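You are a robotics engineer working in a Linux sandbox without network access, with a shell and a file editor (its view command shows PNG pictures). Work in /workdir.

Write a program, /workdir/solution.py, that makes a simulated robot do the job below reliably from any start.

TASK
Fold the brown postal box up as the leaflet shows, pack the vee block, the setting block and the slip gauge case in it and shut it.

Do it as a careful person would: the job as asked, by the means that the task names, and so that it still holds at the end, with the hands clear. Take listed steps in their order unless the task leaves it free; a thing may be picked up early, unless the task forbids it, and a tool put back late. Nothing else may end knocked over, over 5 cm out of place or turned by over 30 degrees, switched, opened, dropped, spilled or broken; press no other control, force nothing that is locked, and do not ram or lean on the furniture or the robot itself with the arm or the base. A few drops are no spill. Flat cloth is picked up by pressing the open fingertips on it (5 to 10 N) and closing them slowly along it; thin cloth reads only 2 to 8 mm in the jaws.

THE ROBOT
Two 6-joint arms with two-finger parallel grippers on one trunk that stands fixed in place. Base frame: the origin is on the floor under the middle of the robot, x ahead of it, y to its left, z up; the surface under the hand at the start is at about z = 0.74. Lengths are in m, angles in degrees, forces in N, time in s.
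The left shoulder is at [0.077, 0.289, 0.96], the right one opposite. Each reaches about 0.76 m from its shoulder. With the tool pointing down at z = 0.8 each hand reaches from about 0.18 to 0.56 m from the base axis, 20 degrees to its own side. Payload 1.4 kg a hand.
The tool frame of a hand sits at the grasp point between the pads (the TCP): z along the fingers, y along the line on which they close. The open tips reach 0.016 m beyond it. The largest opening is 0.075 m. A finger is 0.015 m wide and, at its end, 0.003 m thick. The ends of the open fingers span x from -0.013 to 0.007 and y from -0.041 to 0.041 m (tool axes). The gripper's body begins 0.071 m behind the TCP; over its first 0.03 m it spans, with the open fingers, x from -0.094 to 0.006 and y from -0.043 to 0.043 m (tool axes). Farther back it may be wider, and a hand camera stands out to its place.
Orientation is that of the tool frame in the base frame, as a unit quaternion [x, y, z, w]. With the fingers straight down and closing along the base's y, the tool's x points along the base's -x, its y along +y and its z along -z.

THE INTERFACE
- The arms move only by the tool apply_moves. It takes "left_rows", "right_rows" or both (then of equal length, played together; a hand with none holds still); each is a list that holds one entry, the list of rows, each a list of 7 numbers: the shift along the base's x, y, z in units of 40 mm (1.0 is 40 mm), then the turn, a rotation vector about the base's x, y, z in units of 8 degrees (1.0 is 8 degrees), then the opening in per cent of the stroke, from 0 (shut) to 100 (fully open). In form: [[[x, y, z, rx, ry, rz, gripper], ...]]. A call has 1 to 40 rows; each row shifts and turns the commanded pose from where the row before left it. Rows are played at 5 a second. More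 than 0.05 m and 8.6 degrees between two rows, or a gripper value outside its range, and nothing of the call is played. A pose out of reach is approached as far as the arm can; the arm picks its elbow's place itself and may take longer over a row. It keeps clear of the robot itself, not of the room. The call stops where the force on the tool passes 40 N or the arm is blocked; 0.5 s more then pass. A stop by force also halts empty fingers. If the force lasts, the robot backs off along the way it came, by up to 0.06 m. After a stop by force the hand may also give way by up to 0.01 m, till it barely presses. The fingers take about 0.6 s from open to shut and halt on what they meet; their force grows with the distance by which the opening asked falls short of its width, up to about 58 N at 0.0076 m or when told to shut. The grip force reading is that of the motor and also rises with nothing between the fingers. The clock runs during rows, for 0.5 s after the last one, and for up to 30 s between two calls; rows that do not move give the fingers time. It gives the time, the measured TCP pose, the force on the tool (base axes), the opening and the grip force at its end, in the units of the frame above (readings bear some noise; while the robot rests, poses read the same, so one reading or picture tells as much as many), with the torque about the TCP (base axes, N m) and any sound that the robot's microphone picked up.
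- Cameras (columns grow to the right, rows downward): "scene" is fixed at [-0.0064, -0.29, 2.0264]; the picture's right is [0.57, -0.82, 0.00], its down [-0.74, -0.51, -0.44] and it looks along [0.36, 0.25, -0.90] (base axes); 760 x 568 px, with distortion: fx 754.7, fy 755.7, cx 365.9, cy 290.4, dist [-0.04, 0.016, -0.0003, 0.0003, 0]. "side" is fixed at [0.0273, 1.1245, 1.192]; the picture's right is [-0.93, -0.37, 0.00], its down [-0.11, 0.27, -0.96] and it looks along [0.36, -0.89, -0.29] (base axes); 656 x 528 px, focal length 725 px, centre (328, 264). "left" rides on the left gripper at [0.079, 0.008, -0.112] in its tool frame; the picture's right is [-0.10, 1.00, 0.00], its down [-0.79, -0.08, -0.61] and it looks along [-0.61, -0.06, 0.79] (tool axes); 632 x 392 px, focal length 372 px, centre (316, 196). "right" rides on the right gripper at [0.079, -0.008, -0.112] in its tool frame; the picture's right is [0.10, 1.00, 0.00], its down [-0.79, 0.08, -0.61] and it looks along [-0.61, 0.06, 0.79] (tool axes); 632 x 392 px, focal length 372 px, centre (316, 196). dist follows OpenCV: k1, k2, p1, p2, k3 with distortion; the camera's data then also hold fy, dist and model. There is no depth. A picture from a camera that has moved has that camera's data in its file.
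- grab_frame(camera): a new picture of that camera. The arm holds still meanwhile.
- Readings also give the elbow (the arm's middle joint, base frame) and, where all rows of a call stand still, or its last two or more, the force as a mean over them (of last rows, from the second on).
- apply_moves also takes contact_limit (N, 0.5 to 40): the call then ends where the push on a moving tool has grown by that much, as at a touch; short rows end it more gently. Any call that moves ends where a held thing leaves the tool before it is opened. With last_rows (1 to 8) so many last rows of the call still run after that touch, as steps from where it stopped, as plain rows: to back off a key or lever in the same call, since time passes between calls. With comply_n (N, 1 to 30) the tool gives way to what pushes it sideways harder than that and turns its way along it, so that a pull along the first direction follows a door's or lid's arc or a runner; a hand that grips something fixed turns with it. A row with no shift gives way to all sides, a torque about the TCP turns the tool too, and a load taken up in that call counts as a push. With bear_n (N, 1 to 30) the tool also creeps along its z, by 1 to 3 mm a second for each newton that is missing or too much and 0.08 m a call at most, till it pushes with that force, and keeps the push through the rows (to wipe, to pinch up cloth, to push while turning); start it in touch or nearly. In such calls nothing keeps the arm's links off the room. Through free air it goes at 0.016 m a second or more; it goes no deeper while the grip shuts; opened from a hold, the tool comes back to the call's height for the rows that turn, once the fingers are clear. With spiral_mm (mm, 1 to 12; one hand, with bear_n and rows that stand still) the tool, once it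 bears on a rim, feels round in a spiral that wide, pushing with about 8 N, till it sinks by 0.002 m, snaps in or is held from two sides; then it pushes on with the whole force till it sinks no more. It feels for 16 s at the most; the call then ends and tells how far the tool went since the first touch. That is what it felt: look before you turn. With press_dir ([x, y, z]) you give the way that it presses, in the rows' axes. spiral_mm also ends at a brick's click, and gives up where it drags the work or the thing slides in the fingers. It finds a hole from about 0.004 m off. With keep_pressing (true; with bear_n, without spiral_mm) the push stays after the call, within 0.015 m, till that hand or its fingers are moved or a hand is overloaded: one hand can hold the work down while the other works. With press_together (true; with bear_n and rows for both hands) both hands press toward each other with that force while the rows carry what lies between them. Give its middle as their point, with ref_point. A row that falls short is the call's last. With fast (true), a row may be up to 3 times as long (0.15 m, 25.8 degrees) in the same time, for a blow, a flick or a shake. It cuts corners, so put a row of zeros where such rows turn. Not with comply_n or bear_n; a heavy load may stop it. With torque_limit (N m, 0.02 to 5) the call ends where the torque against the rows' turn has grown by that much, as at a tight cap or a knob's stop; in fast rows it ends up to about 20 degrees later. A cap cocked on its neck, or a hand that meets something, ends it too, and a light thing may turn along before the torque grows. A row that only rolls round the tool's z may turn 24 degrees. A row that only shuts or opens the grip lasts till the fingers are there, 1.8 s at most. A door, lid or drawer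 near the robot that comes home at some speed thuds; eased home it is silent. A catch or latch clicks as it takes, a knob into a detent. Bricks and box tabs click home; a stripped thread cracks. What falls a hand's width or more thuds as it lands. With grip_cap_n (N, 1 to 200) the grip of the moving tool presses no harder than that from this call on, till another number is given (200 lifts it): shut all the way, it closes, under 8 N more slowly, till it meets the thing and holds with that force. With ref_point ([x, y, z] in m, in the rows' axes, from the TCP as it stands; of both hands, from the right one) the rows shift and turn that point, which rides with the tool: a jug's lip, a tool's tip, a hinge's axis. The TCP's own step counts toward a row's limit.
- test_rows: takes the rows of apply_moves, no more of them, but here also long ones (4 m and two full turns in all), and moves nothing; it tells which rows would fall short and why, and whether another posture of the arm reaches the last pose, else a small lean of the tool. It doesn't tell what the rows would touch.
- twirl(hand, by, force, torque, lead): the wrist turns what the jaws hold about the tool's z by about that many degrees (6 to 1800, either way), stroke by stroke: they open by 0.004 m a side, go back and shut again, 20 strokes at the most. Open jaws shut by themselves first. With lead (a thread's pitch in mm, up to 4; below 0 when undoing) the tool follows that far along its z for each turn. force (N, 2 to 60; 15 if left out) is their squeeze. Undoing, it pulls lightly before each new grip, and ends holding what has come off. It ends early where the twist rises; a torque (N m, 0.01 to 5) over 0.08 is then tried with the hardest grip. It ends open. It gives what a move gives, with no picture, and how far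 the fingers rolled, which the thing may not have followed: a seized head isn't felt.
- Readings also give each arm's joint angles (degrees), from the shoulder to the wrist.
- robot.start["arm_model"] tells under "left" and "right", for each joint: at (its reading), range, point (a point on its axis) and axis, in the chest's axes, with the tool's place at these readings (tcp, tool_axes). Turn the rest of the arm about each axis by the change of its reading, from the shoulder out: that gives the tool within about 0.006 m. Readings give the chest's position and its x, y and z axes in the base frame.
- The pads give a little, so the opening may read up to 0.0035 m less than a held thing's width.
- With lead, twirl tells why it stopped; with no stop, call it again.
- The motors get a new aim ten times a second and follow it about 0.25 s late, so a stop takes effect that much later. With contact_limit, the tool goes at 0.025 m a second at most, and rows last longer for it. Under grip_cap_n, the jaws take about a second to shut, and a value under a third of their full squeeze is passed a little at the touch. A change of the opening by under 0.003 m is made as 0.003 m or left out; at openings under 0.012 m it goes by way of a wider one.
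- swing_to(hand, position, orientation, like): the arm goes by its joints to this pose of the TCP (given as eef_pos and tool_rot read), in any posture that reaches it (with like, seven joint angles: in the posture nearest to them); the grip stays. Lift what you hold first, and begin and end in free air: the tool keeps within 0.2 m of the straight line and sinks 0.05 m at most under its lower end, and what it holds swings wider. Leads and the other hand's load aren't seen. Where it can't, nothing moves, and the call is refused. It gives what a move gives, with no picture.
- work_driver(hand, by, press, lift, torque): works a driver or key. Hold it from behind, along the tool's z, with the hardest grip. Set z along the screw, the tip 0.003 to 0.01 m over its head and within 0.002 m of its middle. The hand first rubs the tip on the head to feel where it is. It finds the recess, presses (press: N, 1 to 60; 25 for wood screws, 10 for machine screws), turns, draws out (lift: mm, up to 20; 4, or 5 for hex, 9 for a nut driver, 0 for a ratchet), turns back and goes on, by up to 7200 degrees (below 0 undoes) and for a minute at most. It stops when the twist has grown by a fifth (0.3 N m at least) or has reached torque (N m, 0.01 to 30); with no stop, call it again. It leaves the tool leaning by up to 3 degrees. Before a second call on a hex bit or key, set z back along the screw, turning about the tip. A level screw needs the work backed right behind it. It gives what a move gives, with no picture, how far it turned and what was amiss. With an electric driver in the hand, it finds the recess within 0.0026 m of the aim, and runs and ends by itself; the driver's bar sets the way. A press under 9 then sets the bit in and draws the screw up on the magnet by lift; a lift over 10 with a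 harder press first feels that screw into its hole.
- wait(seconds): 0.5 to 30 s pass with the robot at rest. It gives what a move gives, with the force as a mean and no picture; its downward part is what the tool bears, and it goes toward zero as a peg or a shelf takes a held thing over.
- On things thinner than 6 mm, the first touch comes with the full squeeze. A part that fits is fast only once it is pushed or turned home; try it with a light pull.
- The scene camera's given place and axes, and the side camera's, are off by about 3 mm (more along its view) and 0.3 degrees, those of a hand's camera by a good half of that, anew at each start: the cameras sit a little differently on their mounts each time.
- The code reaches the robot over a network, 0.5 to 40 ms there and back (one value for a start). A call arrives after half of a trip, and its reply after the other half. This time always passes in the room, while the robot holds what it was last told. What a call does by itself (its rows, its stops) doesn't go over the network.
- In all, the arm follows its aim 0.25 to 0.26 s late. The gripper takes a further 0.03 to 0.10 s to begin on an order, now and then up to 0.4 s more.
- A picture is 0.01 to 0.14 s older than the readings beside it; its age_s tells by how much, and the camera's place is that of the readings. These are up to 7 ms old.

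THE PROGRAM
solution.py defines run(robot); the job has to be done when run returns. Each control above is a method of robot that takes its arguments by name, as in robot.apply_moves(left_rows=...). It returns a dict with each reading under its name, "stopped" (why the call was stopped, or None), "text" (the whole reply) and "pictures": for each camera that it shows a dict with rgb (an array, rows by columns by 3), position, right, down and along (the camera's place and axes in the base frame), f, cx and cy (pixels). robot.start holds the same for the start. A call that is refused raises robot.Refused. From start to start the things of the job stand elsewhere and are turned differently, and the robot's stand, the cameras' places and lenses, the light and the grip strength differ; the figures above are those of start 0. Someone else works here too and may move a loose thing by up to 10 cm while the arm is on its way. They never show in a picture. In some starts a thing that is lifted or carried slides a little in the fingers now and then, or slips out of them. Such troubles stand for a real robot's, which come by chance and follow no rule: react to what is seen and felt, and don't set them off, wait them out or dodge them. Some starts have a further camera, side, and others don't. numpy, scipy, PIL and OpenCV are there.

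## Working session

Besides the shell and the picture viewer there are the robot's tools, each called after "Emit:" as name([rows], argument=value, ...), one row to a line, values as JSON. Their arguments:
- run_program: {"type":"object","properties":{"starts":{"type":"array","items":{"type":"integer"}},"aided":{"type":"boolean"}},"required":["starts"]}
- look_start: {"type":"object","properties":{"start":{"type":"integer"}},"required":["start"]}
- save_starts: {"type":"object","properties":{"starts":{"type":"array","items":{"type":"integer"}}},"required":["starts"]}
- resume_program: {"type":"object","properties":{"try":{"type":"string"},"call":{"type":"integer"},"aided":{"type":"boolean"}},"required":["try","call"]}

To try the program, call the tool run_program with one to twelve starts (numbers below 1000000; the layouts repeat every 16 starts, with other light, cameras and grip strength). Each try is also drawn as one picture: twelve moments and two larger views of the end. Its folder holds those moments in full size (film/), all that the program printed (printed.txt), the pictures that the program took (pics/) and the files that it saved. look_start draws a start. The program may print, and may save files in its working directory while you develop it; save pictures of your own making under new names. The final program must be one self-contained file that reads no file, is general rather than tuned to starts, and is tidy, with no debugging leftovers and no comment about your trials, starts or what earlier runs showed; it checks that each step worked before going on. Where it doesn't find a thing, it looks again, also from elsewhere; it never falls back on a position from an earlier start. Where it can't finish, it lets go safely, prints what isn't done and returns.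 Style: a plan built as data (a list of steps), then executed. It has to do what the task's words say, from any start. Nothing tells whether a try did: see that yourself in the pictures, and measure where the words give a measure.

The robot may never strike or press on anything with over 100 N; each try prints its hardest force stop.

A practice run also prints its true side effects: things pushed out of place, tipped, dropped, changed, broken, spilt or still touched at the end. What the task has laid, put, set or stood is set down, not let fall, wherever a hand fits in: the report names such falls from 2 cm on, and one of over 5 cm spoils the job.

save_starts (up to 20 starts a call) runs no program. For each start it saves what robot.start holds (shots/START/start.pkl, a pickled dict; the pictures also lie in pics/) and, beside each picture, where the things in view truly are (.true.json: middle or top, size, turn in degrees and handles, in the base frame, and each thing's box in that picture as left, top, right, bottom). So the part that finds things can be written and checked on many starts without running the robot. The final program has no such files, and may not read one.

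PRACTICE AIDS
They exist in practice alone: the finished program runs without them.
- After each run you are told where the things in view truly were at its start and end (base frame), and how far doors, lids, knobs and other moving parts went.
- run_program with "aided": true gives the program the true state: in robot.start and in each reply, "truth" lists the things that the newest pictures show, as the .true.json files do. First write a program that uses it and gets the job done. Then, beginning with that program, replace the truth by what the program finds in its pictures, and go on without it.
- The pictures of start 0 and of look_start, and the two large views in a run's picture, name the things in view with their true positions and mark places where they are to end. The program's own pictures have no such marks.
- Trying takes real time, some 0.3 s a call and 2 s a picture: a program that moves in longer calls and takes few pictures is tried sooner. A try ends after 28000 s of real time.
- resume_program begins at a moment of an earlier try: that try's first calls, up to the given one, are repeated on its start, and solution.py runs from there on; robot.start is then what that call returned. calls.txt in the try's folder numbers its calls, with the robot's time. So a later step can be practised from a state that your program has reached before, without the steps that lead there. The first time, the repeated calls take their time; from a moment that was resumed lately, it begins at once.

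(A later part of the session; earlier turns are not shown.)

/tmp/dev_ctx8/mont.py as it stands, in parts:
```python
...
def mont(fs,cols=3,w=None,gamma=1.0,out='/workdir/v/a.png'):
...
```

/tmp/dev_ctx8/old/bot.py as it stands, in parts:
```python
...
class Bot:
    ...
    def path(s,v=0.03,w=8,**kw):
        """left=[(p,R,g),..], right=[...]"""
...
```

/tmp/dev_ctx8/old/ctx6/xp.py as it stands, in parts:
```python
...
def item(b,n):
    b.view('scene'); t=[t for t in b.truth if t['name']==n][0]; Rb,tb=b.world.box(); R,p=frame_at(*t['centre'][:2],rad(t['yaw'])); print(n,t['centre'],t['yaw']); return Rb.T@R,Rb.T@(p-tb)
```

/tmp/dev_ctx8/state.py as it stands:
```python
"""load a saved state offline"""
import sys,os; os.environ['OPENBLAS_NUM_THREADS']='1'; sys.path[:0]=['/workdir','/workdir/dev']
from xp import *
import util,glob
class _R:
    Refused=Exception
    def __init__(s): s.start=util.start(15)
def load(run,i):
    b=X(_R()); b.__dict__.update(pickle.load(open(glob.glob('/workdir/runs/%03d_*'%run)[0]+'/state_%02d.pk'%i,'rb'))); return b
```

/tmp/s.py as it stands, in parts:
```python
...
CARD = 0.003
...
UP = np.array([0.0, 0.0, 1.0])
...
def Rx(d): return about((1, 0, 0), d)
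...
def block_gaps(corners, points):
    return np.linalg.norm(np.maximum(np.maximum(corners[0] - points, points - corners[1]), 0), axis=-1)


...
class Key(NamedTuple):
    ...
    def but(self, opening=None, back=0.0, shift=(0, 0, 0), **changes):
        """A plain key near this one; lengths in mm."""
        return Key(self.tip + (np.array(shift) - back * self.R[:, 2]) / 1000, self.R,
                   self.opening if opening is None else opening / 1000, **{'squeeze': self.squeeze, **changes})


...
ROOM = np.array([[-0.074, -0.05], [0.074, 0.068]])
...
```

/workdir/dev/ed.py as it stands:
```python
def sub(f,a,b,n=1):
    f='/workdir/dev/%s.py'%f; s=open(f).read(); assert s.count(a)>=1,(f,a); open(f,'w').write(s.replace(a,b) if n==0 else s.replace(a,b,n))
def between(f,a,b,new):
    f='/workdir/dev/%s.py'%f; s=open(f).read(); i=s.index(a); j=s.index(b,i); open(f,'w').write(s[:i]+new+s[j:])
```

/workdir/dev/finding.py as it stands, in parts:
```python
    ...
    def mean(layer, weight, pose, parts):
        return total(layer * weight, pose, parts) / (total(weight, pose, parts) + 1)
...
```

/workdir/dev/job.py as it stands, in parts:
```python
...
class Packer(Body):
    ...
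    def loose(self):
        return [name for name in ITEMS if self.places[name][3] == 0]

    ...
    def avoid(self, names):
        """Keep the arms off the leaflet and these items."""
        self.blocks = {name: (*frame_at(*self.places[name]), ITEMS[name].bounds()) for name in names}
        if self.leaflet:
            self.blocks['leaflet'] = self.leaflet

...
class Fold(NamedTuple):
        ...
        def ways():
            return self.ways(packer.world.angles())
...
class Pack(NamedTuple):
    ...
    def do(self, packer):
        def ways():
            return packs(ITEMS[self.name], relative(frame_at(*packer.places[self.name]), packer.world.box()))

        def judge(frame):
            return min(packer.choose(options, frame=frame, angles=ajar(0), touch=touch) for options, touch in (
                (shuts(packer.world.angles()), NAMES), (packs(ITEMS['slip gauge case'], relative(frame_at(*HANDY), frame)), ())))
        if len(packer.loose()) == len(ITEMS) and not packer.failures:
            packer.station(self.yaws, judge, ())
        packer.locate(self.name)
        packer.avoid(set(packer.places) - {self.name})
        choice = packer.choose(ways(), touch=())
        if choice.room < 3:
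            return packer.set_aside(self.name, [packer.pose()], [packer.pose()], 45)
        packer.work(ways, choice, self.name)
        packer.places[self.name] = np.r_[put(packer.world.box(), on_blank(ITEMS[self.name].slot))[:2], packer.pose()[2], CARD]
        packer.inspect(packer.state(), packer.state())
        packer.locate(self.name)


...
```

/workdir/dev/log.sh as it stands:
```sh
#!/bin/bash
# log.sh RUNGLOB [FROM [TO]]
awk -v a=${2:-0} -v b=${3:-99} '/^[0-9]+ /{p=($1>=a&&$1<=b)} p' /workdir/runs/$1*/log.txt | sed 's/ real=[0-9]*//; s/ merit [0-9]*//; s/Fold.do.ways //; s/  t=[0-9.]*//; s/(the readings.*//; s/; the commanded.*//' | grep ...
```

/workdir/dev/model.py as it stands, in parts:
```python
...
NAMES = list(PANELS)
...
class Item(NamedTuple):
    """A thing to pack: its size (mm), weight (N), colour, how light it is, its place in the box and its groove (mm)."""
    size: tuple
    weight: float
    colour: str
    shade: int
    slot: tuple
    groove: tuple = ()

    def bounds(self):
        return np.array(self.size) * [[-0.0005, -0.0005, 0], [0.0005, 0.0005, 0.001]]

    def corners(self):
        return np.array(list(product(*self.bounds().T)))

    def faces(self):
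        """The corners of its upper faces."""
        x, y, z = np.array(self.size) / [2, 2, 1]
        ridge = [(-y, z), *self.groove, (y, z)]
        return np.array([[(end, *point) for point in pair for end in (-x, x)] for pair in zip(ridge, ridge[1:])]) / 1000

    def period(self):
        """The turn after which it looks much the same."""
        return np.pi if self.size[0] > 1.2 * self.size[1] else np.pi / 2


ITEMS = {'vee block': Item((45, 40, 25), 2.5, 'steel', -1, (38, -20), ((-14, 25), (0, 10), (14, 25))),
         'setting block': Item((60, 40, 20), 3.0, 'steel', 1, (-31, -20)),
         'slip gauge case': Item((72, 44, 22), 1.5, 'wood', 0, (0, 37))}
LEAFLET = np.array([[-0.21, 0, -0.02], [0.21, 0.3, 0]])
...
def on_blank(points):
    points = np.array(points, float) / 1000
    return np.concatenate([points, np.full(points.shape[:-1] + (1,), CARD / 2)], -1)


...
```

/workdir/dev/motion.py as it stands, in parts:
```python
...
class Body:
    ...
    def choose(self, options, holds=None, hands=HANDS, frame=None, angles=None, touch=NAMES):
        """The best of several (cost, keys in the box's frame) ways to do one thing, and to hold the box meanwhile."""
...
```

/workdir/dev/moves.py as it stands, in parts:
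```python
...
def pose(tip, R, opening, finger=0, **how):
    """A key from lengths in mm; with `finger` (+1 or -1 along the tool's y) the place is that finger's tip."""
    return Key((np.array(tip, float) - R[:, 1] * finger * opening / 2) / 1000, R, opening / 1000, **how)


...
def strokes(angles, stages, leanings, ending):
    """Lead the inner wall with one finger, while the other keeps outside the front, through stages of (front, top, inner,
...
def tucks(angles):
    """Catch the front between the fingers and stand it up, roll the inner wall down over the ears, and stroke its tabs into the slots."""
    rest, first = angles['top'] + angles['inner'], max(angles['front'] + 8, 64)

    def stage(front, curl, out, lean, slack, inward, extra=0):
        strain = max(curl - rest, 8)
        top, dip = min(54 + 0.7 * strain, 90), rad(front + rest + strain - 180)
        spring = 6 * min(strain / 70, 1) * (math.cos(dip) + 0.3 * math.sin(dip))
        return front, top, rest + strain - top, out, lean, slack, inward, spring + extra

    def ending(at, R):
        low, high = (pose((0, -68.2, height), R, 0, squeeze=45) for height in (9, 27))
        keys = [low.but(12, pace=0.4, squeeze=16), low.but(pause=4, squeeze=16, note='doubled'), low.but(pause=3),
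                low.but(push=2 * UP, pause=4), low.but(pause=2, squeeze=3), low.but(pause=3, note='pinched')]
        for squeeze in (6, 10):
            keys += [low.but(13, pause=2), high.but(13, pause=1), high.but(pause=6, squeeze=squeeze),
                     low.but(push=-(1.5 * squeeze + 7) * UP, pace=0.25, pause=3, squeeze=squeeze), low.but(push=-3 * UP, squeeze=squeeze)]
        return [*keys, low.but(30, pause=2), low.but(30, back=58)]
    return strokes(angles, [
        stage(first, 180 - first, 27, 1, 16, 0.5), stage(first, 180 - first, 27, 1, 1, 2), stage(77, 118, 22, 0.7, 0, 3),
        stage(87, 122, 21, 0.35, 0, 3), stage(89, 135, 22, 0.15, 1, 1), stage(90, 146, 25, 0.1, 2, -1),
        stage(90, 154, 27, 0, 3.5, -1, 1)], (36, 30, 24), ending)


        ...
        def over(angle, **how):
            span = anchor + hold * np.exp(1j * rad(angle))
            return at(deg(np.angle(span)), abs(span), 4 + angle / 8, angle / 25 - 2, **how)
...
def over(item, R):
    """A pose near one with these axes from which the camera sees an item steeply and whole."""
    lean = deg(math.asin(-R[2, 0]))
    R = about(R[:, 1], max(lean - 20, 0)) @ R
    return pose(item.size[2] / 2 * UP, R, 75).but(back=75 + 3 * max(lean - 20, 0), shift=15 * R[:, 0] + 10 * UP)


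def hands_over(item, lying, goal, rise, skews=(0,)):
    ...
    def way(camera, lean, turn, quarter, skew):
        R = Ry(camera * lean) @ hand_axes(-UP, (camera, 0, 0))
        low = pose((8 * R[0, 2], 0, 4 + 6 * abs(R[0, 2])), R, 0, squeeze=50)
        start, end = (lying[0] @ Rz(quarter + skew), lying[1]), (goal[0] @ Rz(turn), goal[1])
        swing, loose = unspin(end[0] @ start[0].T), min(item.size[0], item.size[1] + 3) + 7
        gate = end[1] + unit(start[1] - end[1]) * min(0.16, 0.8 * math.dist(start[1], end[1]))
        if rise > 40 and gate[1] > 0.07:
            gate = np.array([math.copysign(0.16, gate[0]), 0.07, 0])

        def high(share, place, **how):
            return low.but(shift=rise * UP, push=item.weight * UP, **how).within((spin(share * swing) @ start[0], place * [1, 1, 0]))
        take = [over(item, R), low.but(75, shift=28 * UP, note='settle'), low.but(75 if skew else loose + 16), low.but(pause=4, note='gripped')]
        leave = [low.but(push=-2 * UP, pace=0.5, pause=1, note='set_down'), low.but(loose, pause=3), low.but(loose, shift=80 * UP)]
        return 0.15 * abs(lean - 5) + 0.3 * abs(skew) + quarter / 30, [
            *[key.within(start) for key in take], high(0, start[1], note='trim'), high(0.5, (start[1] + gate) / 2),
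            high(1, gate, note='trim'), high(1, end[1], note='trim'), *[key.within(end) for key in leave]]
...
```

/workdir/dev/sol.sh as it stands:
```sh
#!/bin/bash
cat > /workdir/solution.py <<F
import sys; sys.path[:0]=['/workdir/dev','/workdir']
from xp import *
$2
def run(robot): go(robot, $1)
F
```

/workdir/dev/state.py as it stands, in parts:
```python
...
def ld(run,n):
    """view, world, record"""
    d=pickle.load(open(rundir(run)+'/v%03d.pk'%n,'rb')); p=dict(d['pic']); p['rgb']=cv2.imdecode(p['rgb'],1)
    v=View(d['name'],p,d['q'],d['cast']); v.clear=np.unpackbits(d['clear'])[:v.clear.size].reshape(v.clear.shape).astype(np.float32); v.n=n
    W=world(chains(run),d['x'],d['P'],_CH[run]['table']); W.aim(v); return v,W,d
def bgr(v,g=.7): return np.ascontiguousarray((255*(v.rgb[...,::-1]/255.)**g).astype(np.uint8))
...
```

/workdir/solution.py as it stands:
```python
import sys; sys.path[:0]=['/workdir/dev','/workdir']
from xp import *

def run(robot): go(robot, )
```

```bash
cd /workdir && python3 - <<'E'
import sys; sys.path.insert(0,'dev')
from state import *
r=(129,12); ims=[]
for n in (173,174,175,178,179,180,183,184,185,188):
    v,W,d=ld(r,n); T=[t for t in d['truth'] if t['name']=='setting block'][0]
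    print(n,d['name'],d['t'],T['centre'],T['yaw'])
    if d['name']!='scene': ims.append(bgr(v))
v,W,d=ld(r,187); ims.append(bgr(v))
mont(ims,2) 
E
cat dev/mont.py | head -20; ls runs/129_start12/ | grep -v pk; cat runs/129_start12/printed.txt
```

```text
173 scene 1071.6 [0.546, -0.221, 0.75] 10.0
174 right 1074.7 [0.546, -0.221, 0.75] 10.0
175 scene 1088.3 [0.587, -0.274, 0.75] -1.0
178 scene 1088.3 [0.587, -0.274, 0.75] -1.0
179 right 1092.7 [0.587, -0.274, 0.75] -1.0
180 scene 1114.2 [0.588, -0.274, 0.801] -1.0
183 scene 1114.2 [0.588, -0.274, 0.801] -1.0
184 right 1118.7 [0.588, -0.274, 0.801] -1.0
185 scene 1147.8 [0.374, 0.061, 0.753] -11.0
188 scene 1147.8 [0.374, 0.061, 0.753] -11.0
import sys,cv2,pickle,numpy as np,glob
def load(f):
    if f.endswith('.pkl'): return pickle.load(open(f,'rb'))[0]['rgb'][...,::-1].copy()
    return cv2.imread(f)
def mont(fs,cols=3,w=None,gamma=1.0,out='/workdir/v/a.png'):
    ims=[]
    for f in fs:
        im=load(f) if isinstance(f,str) else f
        if gamma!=1: im=(255*(im/255.)**gamma).astype(np.uint8)
        ww=w or im.shape[1]; im=cv2.resize(im,(ww,int(im.shape[0]*ww/im.shape[1])),interpolation=cv2.INTER_AREA if ww<im.shape[1] else cv2.INTER_CUBIC)
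        if isinstance(f,str): cv2.putText(im,f.split('/')[-1][:-4],(4,14),0,.5,(0,255,255),1)
        ims.append(im)
    h=max(i.shape[0] for i in ims);ww=max(i.shape[1] for i in ims)
    rows=-(-len(ims)//cols); o=np.zeros((rows*h,cols*ww,3),np.uint8)
    for k,i in enumerate(ims): o[k//cols*h:k//cols*h+i.shape[0],k%cols*ww:k%cols*ww+i.shape[1]]=i
    cv2.imwrite(out,o)
if __name__=='__main__':
    mont(sys.argv[4:],int(sys.argv[1]),int(sys.argv[2]),float(sys.argv[3]))
calls.txt
film
film.png
log.txt
pics
printed.txt
solution.py
left: ['pack the slip gauge case']
```

View /workdir/v/a.png

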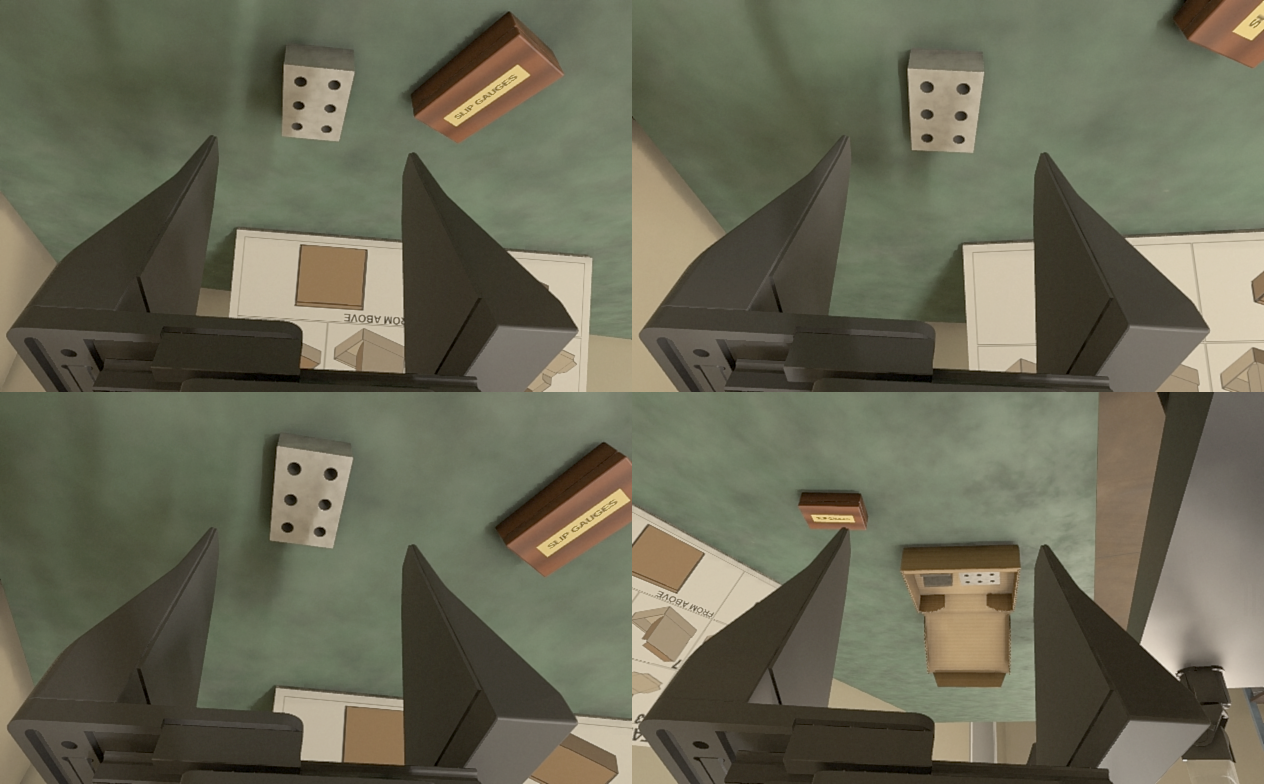

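```bash
cd /workdir && grep -n "slot\|ROOM\b" dev/*.py | grep -v "^dev/moves.py:21" | cut -c1-170; grep -n "FINGER_BALLS" -A6 dev/shape.py | head -40
```

```text
dev/job.py:5:ROOM = np.array([[-0.074, -0.05], [0.074, 0.068]])
dev/job.py:34:        return block_gaps(ROOM, corners).max() == 0 and math.dist(1000 * corners.mean(0), ITEMS[name].slot) < 15
dev/job.py:418:        packer.places[self.name] = np.r_[put(packer.world.box(), on_blank(ITEMS[self.name].slot))[:2], packer.pose()[2], CARD]
dev/model.py:45:    slot: tuple
dev/moves.py:322:    return hands_over(item, start, (np.eye(3), np.array([*item.slot, 1000 * CARD]) / 1000), 48)
dev/showpacked.py:9:            f,q=fit_item(v,it,put(W.box(),np.array([*it.slot,0])/1000)[:2],CARD)
4:FINGER_BALLS = np.array([
5-    [4, 1.4, 14.5, 1.6], [-3.5, 1.4, 14.5, 1.6], [3, 2.5, 3, 3], [-12, 2.5, 3, 3], [2, 4, -11, 4.5], [-20, 4, -11, 4.5],
6-    [-1, 7, -26, 7.5], [-16, 7, -26, 7.5], [-31, 7, -28, 7.5], [-4, 13, -46, 12], [-26, 13, -46, 12],
7-    [-48, 11, -44, 11], [-68, 12, -51, 10], [-86, 12, -55, 10], [-6, 16, -62, 13], [-82, 16, -62, 13]]) / 1000
8-HAND_BALLS = np.array([
9-    [-44, 0, -90, 33], [-44, 0, -115, 33], [-44, 0, -140, 35], [-44, 0, -166, 40],
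10-    [-18, 30, -72, 19], [-18, -30, -72, 19], [-70, 30, -72, 19], [-70, -30, -72, 19], [-14, 0, -72, 19],
--
14:RADII = np.r_[FINGER_BALLS[:, 3], FINGER_BALLS[:, 3], HAND_BALLS[:, 3], LINK_RADII]
15-HAND_COUNT = len(RADII) - len(LINK_RADII)
16:BALL_DEPTH = np.r_[TIP - FINGER_BALLS[:, 2], TIP - FINGER_BALLS[:, 2], np.ones(len(HAND_BALLS) + len(LINK_RADII))]
17-COARSE = (RADII > 0.005) | (BALL_DEPTH < 0.002)
18-CHEST = np.array([[-0.15, -0.42, 0.75], [0.17, 0.42, 0.825]])
19-
20-
21-def arm_balls(chain, posture, opening):
22-    """Centres of balls that cover an arm, for rows of postures: fingers, hand, wrist, links."""
--
25:    finger = FINGER_BALLS[:, :3] + spread
26-    local = np.concatenate([finger, finger * [1, -1, 1], HAND_BALLS[:, :3] + 0 * spread], -2)
27-    shoulder, elbow, knuckle = points[..., 1, :], points[..., 2, :], points[..., 3, :]
28-    wrist = p + R @ chain.wrist
29-    fore = knuckle - elbow
30-    crook = np.cross(unit(fore), axes[..., 1, :]) * 0.06
31-    links = [(wrist + knuckle) / 2, knuckle, wrist + unit(points[..., 4, :] - wrist) * 0.055, elbow]
--
41:    f, h = len(FINGER_BALLS), HAND_COUNT
42-    parts = [balls[:f], balls[f:2 * f], balls[2 * f:h - 5], balls[h - 5:h - 1], balls[h - 1], balls[h:h + 3],
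43-             balls[[h + 1, h + 4]], balls[h + 3:h + 5], balls[[h + 3, -2]]]
44-    return [part.reshape(-1, 3) for part in parts]
45-
46-
47-def panel_gaps(placed, centres, names=NAMES):
```

```bash
cd /workdir && python3 - <<'E'
import sys; sys.path.insert(0,'dev')
from ed import *
sub('model',"its place in the box and its groove (mm)","its share of the box and its groove (mm)")
sub('model',"    slot: tuple\n","    cell: tuple\n")
sub('model',"""    def corners(self):
        return np.array(list(product(*self.bounds().T)))
""","""    def corners(self):
        return np.array(list(product(*self.bounds().T)))

    def slot(self):
        return np.r_[np.mean(self.cell, 0) / 1000, CARD]
""")
sub('model',"-1, (38, -20),","-1, ((7, -55), (72, 12)),")
sub('model',"1, (-31, -20))","1, ((-72, -55), (11, 12)))")
sub('model',"0, (0, 37))","0, ((-72, 9), (72, 72)))")
sub('moves',"(np.eye(3), np.array([*item.slot, 1000 * CARD]) / 1000)","(np.eye(3), item.slot())")
sub('moves',"""        take = [over(item, R), low.but(75, shift=28 * UP, note='settle'), low.but(75 if skew else loose + 16), low.but(pause=4, note='gripped')]
""","""        above, beside = [loose + 3] * 2 if lying[1][2] > CARD / 2 else [75, 75 if skew else loose + 16]
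        take = [over(item, R), low.but(above, shift=28 * UP, note='settle'), low.but(beside), low.but(pause=4, note='gripped')]
""")
sub('job',"ROOM = np.array([[-0.074, -0.05], [0.074, 0.068]])\n","")
sub('job',"return block_gaps(ROOM, corners).max() == 0 and math.dist(1000 * corners.mean(0), ITEMS[name].slot) < 15","return block_gaps(np.array(ITEMS[name].cell), 1000 * corners).max() == 0")
sub('job',"""        packer.avoid(set(packer.places) - {self.name})
        choice = packer.choose(ways(), touch=())
        if choice.room < 3:
            return packer.set_aside""","""        for heeded in (ITEMS, packer.loose()):
            packer.avoid(set(heeded) - {self.name})
            choice = packer.choose(ways(), touch=() if self.name in packer.loose() else NAMES)
            if choice.room >= 3:
                break
        else:
            return packer.set_aside""")
sub('job',"on_blank(ITEMS[self.name].slot))[:2]","ITEMS[self.name].slot())[:2]")
E
grep -n "def frame_at" -A4 dev/*.py; grep -n "def box" -A4 dev/vision.py; dev/log.sh 129_start0 15 16
```

```text
dev/core.py:72:def frame_at(x, y, yaw, height=0.0):
dev/core.py-73-    return Rz(deg(yaw)), np.array([x, y, TABLE_Z + height])
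dev/core.py-74-
dev/core.py-75-
dev/core.py-76-def put(frame, points):
139:    def box(self, x=None):
140-        u, v, yaw = (self.x if x is None else x)[self.at['box']]
141-        return Rz(deg(yaw)), np.array([u, v, TABLE_Z])
142-
143-    def joint_error(self, hand):
15 bend its top over call=230
  right room 18 (vee block 32) #4 (411,64,23)
    => i92 box(2,-2,-0) s-=90 fe-=86 fr=52 tp=54 in=26 peak 25
16 roll the inner wall over call=245
  right room 17 (box 23) #6 (413,63,23)
roll the inner wall over: the fingers did not close on the card
    => i96 box(2,2,0) in=40 peak 22 | err fe--35 fe++5 tp+17 in-15
16 roll the inner wall over call=276
  right room 17 (box 23) #6 (413,66,22)
  TEXT heard: click, click
    => i104 box(0,-1,-0) fe-=90 fe+=90 fr=89 tp=80 in=99 peak 24 | err tp+10 in-9
```

```bash
cd /workdir && dev/sol.sh "resume=('129_start0',16), last=16, detail=('roll',), tries=1" "FINE+=['front','top','inner']"
```

```text
(no output)
```

Emit:
resume_program(try="129_start0", call=245, aided=true)

```text
start 0: the program ran to its end; ended at 649 s after 47 calls; force stops 0; side effects: none; picture: runs/130_start0/film.png
truly, at the start (base frame, m): brown postal box middle [0.37, 0.101, 0.741], turned 39.0 degrees; vee block middle [0.513, -0.14, 0.752], turned -109.0 degrees; brown postal box inside top [0.369, 0.102, 0.743], turned 39.0 degrees; setting block middle [0.63, -0.214, 0.75], turned -19.0 degrees; slip gauge case middle [0.442, -0.224, 0.751], turned 87.0 degrees; brown postal box left side middle [0.292, 0.038, 0.741], turned to 0.0 degrees (shut 90.0, open 0.0); brown postal box back wall middle [0.314, 0.171, 0.741], turned to -0.0 degrees (shut 90.0, open 0.0); brown postal box left back ear middle [0.236, 0.108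, 0.741], turned to 0.0 degrees (shut 90.0, open 0.0); brown postal box front wall middle [0.427, 0.03, 0.741], turned to -0.0 degrees (shut 90.0, open 0.0); brown postal box left front ear middle [0.349, -0.034, 0.741], turned to 0.0 degrees (shut 90.0, open 0.0); brown postal box right side middle [0.449, 0.163, 0.741], turned to 0.0 degrees (shut 90.0, open 0.0); brown postal box lid middle [0.26, 0.238, 0.741], turned to 0.0 degrees (shut 90.0, open 0.0); brown postal box left lid wing middle [0.188, 0.183, 0.741], turned to 0.0 degrees (shut 90.0, open 0.0); brown postal box wall top middle [0.441, 0.012, 0.741], turned to 0.0 degrees (shut 90.0, open 0.0); brown postal box right back ear middle [0.393, 0.233, 0.741], turned to 0.0 degrees (shut 90.0, open 0.0); brown postal box inner wall middle [0.455, -0.005, 0.741], turned to 0.0 degrees (shut 90.0, open 0.0)
truly, at the end (base frame, m): brown postal box middle [0.409, 0.059, 0.742], turned 22.0 degrees; vee block middle [0.513, -0.14, 0.752], turned -109.0 degrees; brown postal box inside top [0.408, 0.061, 0.743], turned 22.0 degrees; setting block middle [0.63, -0.214, 0.75], turned -19.0 degrees; slip gauge case middle [0.442, -0.224, 0.751], turned 87.0 degrees; brown postal box lid flap middle [0.311, 0.297, 0.742], turned to 0.0 degrees (shut 90.0, open 0.0); brown postal box lid middle [0.342, 0.222, 0.742], turned to -0.0 degrees (shut 90.0, open 0.0); brown postal box right lid wing middle [0.425, 0.259, 0.742], turned to 0.0 degrees (shut 90.0, open 0.0); brown postal box left lid wing middle [0.257, 0.19, 0.742], turned to 0.0 degrees (shut 90.0, open 0.0); brown postal box back wall middle [0.374, 0.143, 0.742], turned to 0.0 degrees (shut 90.0, open 0.0); brown postal box right back ear middle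 [0.438, 0.149, 0.762], turned to 80.8 degrees (shut 90.0, open 0.0); brown postal box left back ear middle [0.326, 0.102, 0.76], turned to 83.3 degrees (shut 90.0, open 0.0); brown postal box left front ear middle [0.382, -0.028, 0.761], turned to 86.4 degrees (shut 90.0, open 0.0); brown postal box wall top middle [0.445, -0.028, 0.775], turned to 55.6 degrees (shut 90.0, open 0.0); brown postal box inner wall middle [0.437, -0.01, 0.781], turned to 63.4 degrees (shut 90.0, open 0.0); brown postal box front wall middle [0.441, -0.018, 0.757], turned to 51.8 degrees (shut 90.0, open 0.0)
truly, parts that move: brown postal box left side turns from 90 (shut) to 0 (open) degrees: 0 at the start, -0.8 to 155.6 on the way, 89.5 at the end; brown postal box back wall turns from 90 (shut) to 0 (open) degrees: -0 at the start, -0.2 to 0.1 on the way, 0 at the end; brown postal box left back ear turns from 90 (shut) to 0 (open) degrees: 0 at the start, -52.1 to 86.3 on the way, 83.3 at the end; brown postal box front wall turns from 90 (shut) to 0 (open) degrees: -0 at the start, -0 to 90.7 on the way, 51.8 at the end; brown postal box left front ear turns from 90 (shut) to 0 (open) degrees: 0 at the start, -49.3 to 92.4 on the way, 86.4 at the end; brown postal box right side turns from 90 (shut) to 0 (open) degrees: 0 at the start, 0 to 150.3 on the way, 86 at the end; brown postal box lid turns from 90 (shut) to 0 (open) degrees: 0 at the start, -0.1 to 0.3 on the way, -0 at the end; brown postal box left lid wing turns from 90 (shut) to 0 (open) degrees: 0 at the start, -0.1 to 0.1 on the way, 0 at the end
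left: ['roll the inner wall over']
```

```bash
cd /workdir && dev/log.sh 130
```

```text
16 roll the inner wall over call=245
  right room 17 (box 23) #6 (413,63,23)
   (-20,30,7) l d(-7,2,-2) F(1,0,1) g0 box(-7,-2,-1) s-=90 s+=86 fe-=86 fe+=85 be-=83 be+=81 51.5 54.4 26.0 (-677,666)
   (-20,30,3) l d(-7,5,-4) F(0,0,-15) g0 R(-1,0,19) box(-7,-2,-1)  51.5 54.4 26.0 (-677,666)
   (-8,-130,87) r d(-2,0,-5) F(0,0,1) g51 box(-6,-2,-1)  51.5 54.4 26.0 (-677,666)
   (0,-107,55) r d(-4,0,-4) F(0,-1,1) g51 box(-6,-2,-1)  51.5 54.4 26.0 (-677,666)
   (0,-76,27) r d(-6,1,-2) F(1,0,-3) g51 box(-6,-2,-1) s+=88 fe+=100 69.1 79.2 33.4 (-408,396)
   (0,-70,32) r d(-6,8,-3) F(0,-1,-1) g36 box(-6,-2,-1) fe-=88 fe+=94 72.3 79.0 35.6 (-389,365)
   (-19,30,3) l d(-6,5,-4) F(0,0,-15) g0 R(-1,-1,22) box(-6,-2,-1) s+=91 fe+=92 77.3 74.6 48.8 (-379,283)
   (0,-65,31) r d(-6,2,-3) F(0,0,-0) g29 box(-6,-2,-1)  77.3 74.6 48.8 (-379,283)
   (-19,30,3) l d(-6,6,-4) F(1,0,-15) g0 R(-2,2,22) box(-6,-2,-1) s+=88 90.0 85.6 38.2 (-327,187)
   (0,-61,29) r d(-6,3,-3) F(0,0,-0) g28 box(-6,-2,-1)  90.0 85.6 38.2 (-327,187)
   (0,-61,25) r d(-6,2,-4) F(1,0,-3) g24 box(-6,-2,-1) fe+=89 88.2 95.9 42.9 (-397,110)
   (0,-62,19) r d(-6,1,-3) F(1,-2,-4) g24 box(-6,-2,-1)  88.1 97.5 48.5 (-435,78)
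   (0,-64,16) r d(-6,2,-5) F(0,-2,-4) g24 box(-6,-2,-1)  88.1 97.9 53.4 (-465,58)
   (0,-68,9) r d(-4,4,4) F(1,-1,-2) g21 box(-6,-2,-1)  88.3 96.4 60.3 (-496,42)
   (0,-68,9) r d(-4,4,4) F(1,-1,-2) g21 box(-6,-2,-1)  88.3 96.1 60.8 (-498,41)
   (0,-68,9) r d(-4,3,4) F(1,-1,-2) g14 box(-5,-1,0)  89.6 73.5 95.4 (-577,38)
   (0,-68,9) r d(-4,1,4) F(1,-1,-0) g9 box(-4,-2,-1)  90.0 69.6 110.5 (-653,34)
   (0,-68,9) r d(-5,1,3) F(1,-1,-2) g9 box(-4,-2,-1)  90.0 69.6 110.5 (-653,34)
   (0,-68,9) r d(-5,1,3) F(1,-1,-2) g9 box(-4,-2,-1)  90.0 69.6 110.5 (-653,34)
   (0,-68,9) r d(-4,3,-1) F(0,-1,0) g13 box(-4,-2,-1)  89.2 70.6 104.3 (-618,36)
   (0,-68,27) r d(-3,2,-1) F(0,-1,0) g13 box(-4,-2,-1)  89.2 70.5 104.3 (-617,36)
   (0,-68,27) r d(-4,2,-1) F(0,-1,0) g10 box(-4,-2,-1)  89.3 70.4 104.4 (-617,36)
   (0,-68,9) r d(-6,2,6) F(1,0,-19) g9 R(-2,-1,22) box(-4,-2,-1)  90.0 69.6 110.5 (-653,34)
   (0,-68,9) r d(-3,1,10) F(2,0,-7) g9 box(-4,-2,-1)  90.0 69.6 110.5 (-653,34)
   (0,-68,9) r d(-2,3,10) F(1,-1,-4) g13 box(-4,-2,-1)  88.8 70.8 99.4 (-587,41)
   (0,-68,27) r d(-3,2,-7) F(-1,-1,3) g13 box(-4,-2,-1)  88.8 70.9 99.4 (-587,41)
   (0,-68,27) r d(-2,1,-7) F(-1,-1,2) g10 box(-4,-2,-1)  89.7 69.8 107.9 (-637,35)
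   (0,-68,9) r d(-6,2,-10) F(0,-1,-19) g10 R(-1,-2,24) box(-4,-2,-1)  89.7 69.8 108.3 (-639,35)
   (0,-68,9) r d(-3,2,-5) F(0,-1,-1) g10 box(-4,-2,-1)  89.7 69.7 108.3 (-639,35)
   (0,-68,9) r d(-1,7,-0) F(0,-1,0) g30 box(-4,-2,-1)  86.2 69.0 79.2 (-455,110)
   (-12,-68,66) r d(-4,3,-4) F(0,-1,1) g30 box(-4,-2,-1) s+=86 fe-=86 fe+=85 51.8 55.6 63.4 (-550,441)
   (-20,30,7) l d(-2,1,-3) F(1,1,1) g0 box(-5,-2,-1)  51.8 55.6 63.4 (-550,441)
   (-20,30,53) l d(-1,0,-0) F(0,1,-0) g0 box(-5,-2,-1)  51.8 55.6 63.4 (-550,441)
    => i96 box(0,-1,-0) in=63 peak 24 | err fe--6 fe++5 tp-9
LEFT ['roll the inner wall over'] t=649
```

```bash
cd /workdir && for r in $(grep -l "(0,-68,9)" runs/1[012]*/log.txt | tail -6); do echo $r; grep "(0,-68,\|click" $r | sed 's/box([^)]*)//; s/ R([^)]*)//' | cut -c1-110 | head -14; done | head -70
```

```text
runs/111_start2/log.txt
   (0,-68,9) r d(-5,0,4) F(2,0,-2) g34  fe-=89 74.5 10.1 115.5 (-461,317)
   (0,-68,9) r d(-5,0,5) F(2,0,-0) g34   74.5 10.1 115.5 (-461,317)
   (0,-68,9) r d(-6,0,2) F(1,0,-2) g36  s+=90 fe+=88 72.6 25.6 101.6 (-456,315)
   (0,-68,9) r d(-6,0,2) F(1,0,-2) g34   74.3 10.9 115.2 (-462,315)
runs/112_start2/log.txt
   (0,-68,9) r d(-8,-3,-4) F(0,0,0) g12   89.4 70.4 105.4 (-624,35)
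   (0,-68,9) r d(-7,-4,-3) F(1,0,2) g9   90.0 69.9 110.3 (-653,34)
   (0,-68,9) r d(-8,-3,-5) F(1,0,1) g9   90.0 69.9 110.2 (-653,34)
   (0,-68,9) r d(-8,-3,-5) F(0,0,1) g9   90.0 69.9 110.2 (-653,34)
   (0,-68,9) r d(-8,-3,-5) F(1,0,1) g13   89.4 70.4 105.5 (-624,35)
   (0,-68,27) r d(-4,-2,-1) F(0,1,-0) g13   89.2 70.5 104.0 (-615,37)
   (0,-68,27) r d(-3,-2,1) F(0,1,-1) g10   89.4 70.3 104.5 (-617,36)
runs/125_start2/log.txt
   (0,-68,9) r d(-4,-3,3) F(0,0,0) g10   89.6 70.1 107.3 (-635,35)
   (0,-68,9) r d(-3,-3,4) F(1,0,0) g9   90.0 70.3 109.9 (-653,34)
   (0,-68,9) r d(-4,-3,2) F(1,0,-1) g9   89.9 70.9 109.2 (-652,33)
   (0,-68,9) r d(-4,-3,2) F(1,0,-1) g8   90.1 70.7 109.6 (-654,33)
   (0,-68,9) r d(-4,-3,3) F(1,1,-2) g13   89.6 70.1 107.5 (-636,35)
   (0,-68,27) r d(-1,-2,-1) F(0,0,0) g13   89.6 70.1 107.5 (-636,35)
   (0,-68,27) r d(-1,-3,-1) F(0,0,0) g10   89.7 69.9 107.6 (-635,35)
  TEXT heard: click, click
   (0,-68,9) r d(-4,-3,-9) F(0,0,-13) g9   89.8 80.1 100.4 (-652,23)
   (0,-68,9) r d(-2,-3,-4) F(0,0,-2) g9   89.7 80.1 100.4 (-652,23)
   (0,-68,9) r d(5,-2,1) F(-1,1,-0) g13   89.3 79.9 98.9 (-641,24)
   (0,-68,27) r d(0,-3,-2) F(0,1,0) g13   89.3 79.9 98.9 (-641,24)
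   (0,-68,27) r d(0,-3,-1) F(0,1,0) g9   90.1 79.5 101.0 (-652,23)
   (0,-68,9) r d(-5,-2,6) F(2,1,-25) g9   90.3 79.5 101.0 (-652,23)
runs/126_start2/log.txt
   (0,-68,9) r d(-4,-3,-2) F(0,0,1) g13   90.7 48.2 124.1 (-613,58)
   (0,-68,9) r d(-3,-4,-1) F(0,1,2) g8   90.8 56.1 122.8 (-652,48)
   (0,-68,9) r d(-5,-4,-4) F(0,0,1) g9   90.7 57.6 120.6 (-646,46)
   (0,-68,9) r d(-4,-4,-4) F(0,0,1) g8   90.7 58.1 121.1 (-652,46)
   (0,-68,9) r d(-4,-2,-3) F(0,0,1) g13   90.0 54.9 117.2 (-607,53)
   (0,-68,27) r d(-5,-3,-10) F(0,0,3) g13   90.1 52.2 119.1 (-604,56)
   (0,-68,27) r d(-5,-3,-10) F(0,0,3) g10   90.7 55.3 121.6 (-639,49)
   (0,-68,9) r d(-8,-3,-9) F(0,0,-14) g9   90.7 60.2 119.0 (-651,44)
   (0,-68,9) r d(-6,-4,-4) F(0,0,-2) g9   90.7 60.2 119.1 (-652,44)
   (0,-68,9) r d(-5,-3,-3) F(0,0,1) g13   89.9 56.4 115.9 (-608,52)
   (0,-68,27) r d(-6,-2,-10) F(0,-1,3) g12   90.4 52.0 120.8 (-614,55)
   (0,-68,27) r d(-6,-3,-10) F(0,0,3) g9   90.7 55.4 121.6 (-639,49)
   (0,-68,9) r d(-10,-2,-10) F(0,0,-19) g9   90.7 60.2 119.0 (-651,44)
   (0,-68,9) r d(-7,-3,-4) F(0,0,-2) g9   90.7 60.2 119.0 (-651,44)
runs/127_start2/log.txt
   (0,-68,9) r d(-7,2,-4) F(1,-1,1) g20   89.2 82.1 80.7 (-535,40)
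   (0,-68,9) r d(-7,1,-4) F(1,-1,0) g17   88.8 76.8 90.4 (-565,39)
```

```bash
cd /workdir && cp dev/moves.py /tmp/moves_a.py && python3 - <<'E'
import sys; sys.path.insert(0,'dev')
from ed import *
between('moves',"        keys = [low.but(12, pace=0.4, squeeze=16)","        return [*keys, low.but(30, pause=2)","""        keys = [low.but(12, pace=0.4, squeeze=16), low.but(pause=4, squeeze=16, note='doubled'), low.but(pause=3),
                low.but(push=2 * UP, pause=4), low.but(pause=2, squeeze=3), low.but(pause=3, note='pinched')]
        keys += [pose((0, -68.2 - lean / 8, 9), Rx(-lean) @ R, 0, squeeze=45, push=-8 * UP, pace=0.5, pause=1) for lean in (5, 10, 15, 20, 25, 0)]
""")
E
sed -n '/def ending/,/return strokes/p' dev/moves.py
```

```text
    def ending(at, R):
        low, high = (pose((0, -68.2, height), R, 0, squeeze=45) for height in (9, 27))
        keys = [low.but(12, pace=0.4, squeeze=16), low.but(pause=4, squeeze=16, note='doubled'), low.but(pause=3),
                low.but(push=2 * UP, pause=4), low.but(pause=2, squeeze=3), low.but(pause=3, note='pinched')]
        keys += [pose((0, -68.2 - lean / 8, 9), Rx(-lean) @ R, 0, squeeze=45, push=-8 * UP, pace=0.5, pause=1) for lean in (5, 10, 15, 20, 25, 0)]
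        return [*keys, low.but(30, pause=2), low.but(30, back=58)]
    return strokes(angles, [
```

Emit:
resume_program(try="129_start0", call=245, aided=true)

```text
start 0: the program ran to its end; ended at 647 s after 43 calls; force stops 0; side effects: none; picture: runs/131_start0/film.png
truly, at the start (base frame, m): brown postal box middle [0.37, 0.101, 0.741], turned 39.0 degrees; vee block middle [0.513, -0.14, 0.752], turned -109.0 degrees; brown postal box inside top [0.369, 0.102, 0.743], turned 39.0 degrees; setting block middle [0.63, -0.214, 0.75], turned -19.0 degrees; slip gauge case middle [0.442, -0.224, 0.751], turned 87.0 degrees; brown postal box left side middle [0.292, 0.038, 0.741], turned to 0.0 degrees (shut 90.0, open 0.0); brown postal box back wall middle [0.314, 0.171, 0.741], turned to -0.0 degrees (shut 90.0, open 0.0); brown postal box left back ear middle [0.236, 0.108, 0.741], turned to 0.0 degrees (shut 90.0, open 0.0); brown postal box front wall middle [0.427, 0.03, 0.741], turned to -0.0 degrees (shut 90.0, open 0.0); brown postal box left front ear middle [0.349, -0.034, 0.741], turned to 0.0 degrees (shut 90.0, open 0.0); brown postal box right side middle [0.449, 0.163, 0.741], turned to 0.0 degrees (shut 90.0, open 0.0); brown postal box lid middle [0.26, 0.238, 0.741], turned to 0.0 degrees (shut 90.0, open 0.0); brown postal box left lid wing middle [0.188, 0.183, 0.741], turned to 0.0 degrees (shut 90.0, open 0.0); brown postal box wall top middle [0.441, 0.012, 0.741], turned to 0.0 degrees (shut 90.0, open 0.0); brown postal box right back ear middle [0.393, 0.233, 0.741], turned to 0.0 degrees (shut 90.0, open 0.0); brown postal box inner wall middle [0.455, -0.005, 0.741], turned to 0.0 degrees (shut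 90.0, open 0.0)
truly, at the end (base frame, m): brown postal box middle [0.411, 0.058, 0.742], turned 23.0 degrees; vee block middle [0.513, -0.14, 0.752], turned -109.0 degrees; brown postal box inside top [0.411, 0.059, 0.743], turned 23.0 degrees; setting block middle [0.63, -0.214, 0.75], turned -19.0 degrees; slip gauge case middle [0.442, -0.224, 0.751], turned 87.0 degrees; brown postal box lid flap middle [0.312, 0.295, 0.742], turned to 0.0 degrees (shut 90.0, open 0.0); brown postal box lid middle [0.343, 0.221, 0.741], turned to 0.0 degrees (shut 90.0, open 0.0); brown postal box right lid wing middle [0.426, 0.258, 0.742], turned to 0.0 degrees (shut 90.0, open 0.0); brown postal box left lid wing middle [0.258, 0.188, 0.742], turned to 0.0 degrees (shut 90.0, open 0.0); brown postal box back wall middle [0.376, 0.142, 0.741], turned to -0.0 degrees (shut 90.0, open 0.0); brown postal box right back ear middle [0.439, 0.147, 0.761], turned to 80.8 degrees (shut 90.0, open 0.0); brown postal box left back ear middle [0.329, 0.1, 0.76], turned to 83.3 degrees (shut 90.0, open 0.0); brown postal box left front ear middle [0.384, -0.028, 0.76], turned to 89.5 degrees (shut 90.0, open 0.0); brown postal box wall top middle [0.438, -0.005, 0.78], turned to 78.7 degrees (shut 90.0, open 0.0); brown postal box front wall middle [0.439, -0.008, 0.761], turned to 89.3 degrees (shut 90.0, open 0.0); brown postal box left side middle [0.336, 0.027, 0.761], turned to 90.4 degrees (shut 90.0, open 0.0)
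truly, parts that move: brown postal box left side turns from 90 (shut) to 0 (open) degrees: 0 at the start, 0 to 90.6 on the way, 90.4 at the end; brown postal box back wall turns from 90 (shut) to 0 (open) degrees: -0 at the start, -0 to 2 on the way, -0 at the end; brown postal box left back ear turns from 90 (shut) to 0 (open) degrees: 0 at the start, 0 to 83.3 on the way, 83.3 at the end; brown postal box front wall turns from 90 (shut) to 0 (open) degrees: -0 at the start, -0 to 90.8 on the way, 89.3 at the end; brown postal box left front ear turns from 90 (shut) to 0 (open) degrees: 0 at the start, 0 to 90 on the way, 89.5 at the end; brown postal box right side turns from 90 (shut) to 0 (open) degrees: 0 at the start, 0 to 90.7 on the way, 88.7 at the end; brown postal box lid turns from 90 (shut) to 0 (open) degrees: 0 at the start, 0 to 0 on the way, 0 at the end; brown postal box left lid wing turns from 90 (shut) to 0 (open) degrees: 0 at the start, 0 to 0.1 on the way, 0 at the end
left: []
```

```bash
cd /workdir && dev/log.sh 131 | sed 's/box([^)]*)//' | tail -22
```

```text
   (0,-61,25) r d(-6,2,-4) F(0,0,-3) g26  fe-=90 90.6 93.5 41.1 (-372,118)
   (0,-62,19) r d(-6,-1,-4) F(0,-2,-4) g26  fe+=90 88.5 97.3 46.3 (-421,86)
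   (0,-64,16) r d(-6,1,-6) F(0,-2,-4) g25   88.4 97.8 53.6 (-465,56)
   (0,-68,9) r d(-4,3,3) F(1,-1,-2) g22   88.3 96.8 59.7 (-495,42)
   (0,-68,9) r d(-4,3,3) F(1,-1,-2) g22   88.3 96.7 59.8 (-495,42)
   (0,-68,9) r d(-4,-1,4) F(1,0,-2) g9  s+=88 90.0 69.9 110.2 (-653,34)
   (0,-68,9) r d(-4,-1,4) F(1,0,0) g9   89.9 70.0 110.1 (-653,34)
   (0,-68,9) r d(-5,-1,2) F(1,-1,-1) g9   89.9 70.0 110.1 (-653,34)
   (0,-68,9) r d(-5,-1,2) F(1,-1,-1) g9   89.9 70.0 110.1 (-653,34)
   (0,-69,9) r d(-6,-1,1) F(1,-1,-9) g9   90.7 72.8 107.5 (-653,30)
   (0,-69,9) r d(-6,0,1) F(2,-2,-9) g10   90.7 77.2 103.3 (-653,25)
  TEXT heard: click, click
   (0,-70,9) r d(-5,0,1) F(2,-3,-9) g12 R(-10,-10,12)   90.8 80.9 99.8 (-653,21)
   (0,-71,9) r d(-5,1,4) F(2,-4,-9) g13 R(-9,-10,13)   90.8 84.5 96.4 (-654,17)
   (0,-71,9) r d(-5,1,5) F(3,-4,-9) g15 R(-7,-11,13)  bk=2 90.8 88.5 92.4 (-654,12)
   (0,-68,9) r d(-3,-3,1) F(0,0,-9) g9  bk=0 89.7 79.0 101.5 (-653,24)
   (0,-68,9) r d(3,1,3) F(0,-1,-1) g30   89.3 78.7 100.0 (-641,25)
   (-12,-68,66) r d(-2,1,-4) F(0,-1,2) g30   89.3 78.7 100.0 (-641,25)
   (0,45,7) l d(0,1,-0) F(0,0,-1) g0   89.3 78.7 100.0 (-641,25)
   (0,45,53) l d(-3,4,-2) F(1,-1,-2) g0   89.3 78.7 100.0 (-641,25)
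    => i96  fe-=90 fe+=90 fr=89 tp=79 in=100 peak 26 | err tp+11 in-10
LEFT [] t=647
```

```bash
cd /workdir && dev/log.sh 131 | head -2; python3 - <<'E'
import sys; sys.path.insert(0,'dev')
from ed import *
between('moves',"    def ending(at, R):","    return strokes(angles, [\n        stage(first","""    def ending(at, R):
        low, rocked = (pose((0, -68.2 - lean / 8, 9), Rx(-lean) @ R, 0, squeeze=45) for lean in (0, 21))
        rock = [rocked.but(push=-12 * UP, pace=0.5, pause=2), rocked.but(push=-3 * UP, pause=1, squeeze=3), low.but(pause=1, squeeze=3)]
        return [low.but(12, pace=0.4, squeeze=16), low.but(pause=4, squeeze=16, note='doubled'), low.but(pause=3),
                low.but(push=2 * UP, pause=4), low.but(pause=2, squeeze=3), low.but(pause=3), *rock, low.but(pause=3, note='pinched'), *rock,
                low.but(30, pause=2), low.but(30, back=58)]
""")
sub('moves',"and stroke its tabs into the slots.","and rock the shut\n    fingers so that they drive its tabs into the slots.")
E
sed -n '/^def tucks/,/^def steers/p' dev/moves.py
```

```text
16 roll the inner wall over call=245
  right room 3 (box 22) #6 (413,63,23)
def tucks(angles):
    """Catch the front between the fingers and stand it up, roll the inner wall down over the ears, and rock the shut
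    fingers so that they drive its tabs into the slots."""
    rest, first = angles['top'] + angles['inner'], max(angles['front'] + 8, 64)

    def stage(front, curl, out, lean, slack, inward, extra=0):
        strain = max(curl - rest, 8)
        top, dip = min(54 + 0.7 * strain, 90), rad(front + rest + strain - 180)
        spring = 6 * min(strain / 70, 1) * (math.cos(dip) + 0.3 * math.sin(dip))
        return front, top, rest + strain - top, out, lean, slack, inward, spring + extra

    def ending(at, R):
        low, rocked = (pose((0, -68.2 - lean / 8, 9), Rx(-lean) @ R, 0, squeeze=45) for lean in (0, 21))
        rock = [rocked.but(push=-12 * UP, pace=0.5, pause=2), rocked.but(push=-3 * UP, pause=1, squeeze=3), low.but(pause=1, squeeze=3)]
        return [low.but(12, pace=0.4, squeeze=16), low.but(pause=4, squeeze=16, note='doubled'), low.but(pause=3),
                low.but(push=2 * UP, pause=4), low.but(pause=2, squeeze=3), low.but(pause=3), *rock, low.but(pause=3, note='pinched'), *rock,
                low.but(30, pause=2), low.but(30, back=58)]
    return strokes(angles, [
        stage(first, 180 - first, 27, 1, 16, 0.5), stage(first, 180 - first, 27, 1, 1, 2), stage(77, 118, 22, 0.7, 0, 3),
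        stage(87, 122, 21, 0.35, 0, 3), stage(89, 135, 22, 0.15, 1, 1), stage(90, 146, 25, 0.1, 2, -1),
        stage(90, 154, 27, 0, 3.5, -1, 1)], (36, 30, 24), ending)


def steers(angles, handles, frames, down):
```

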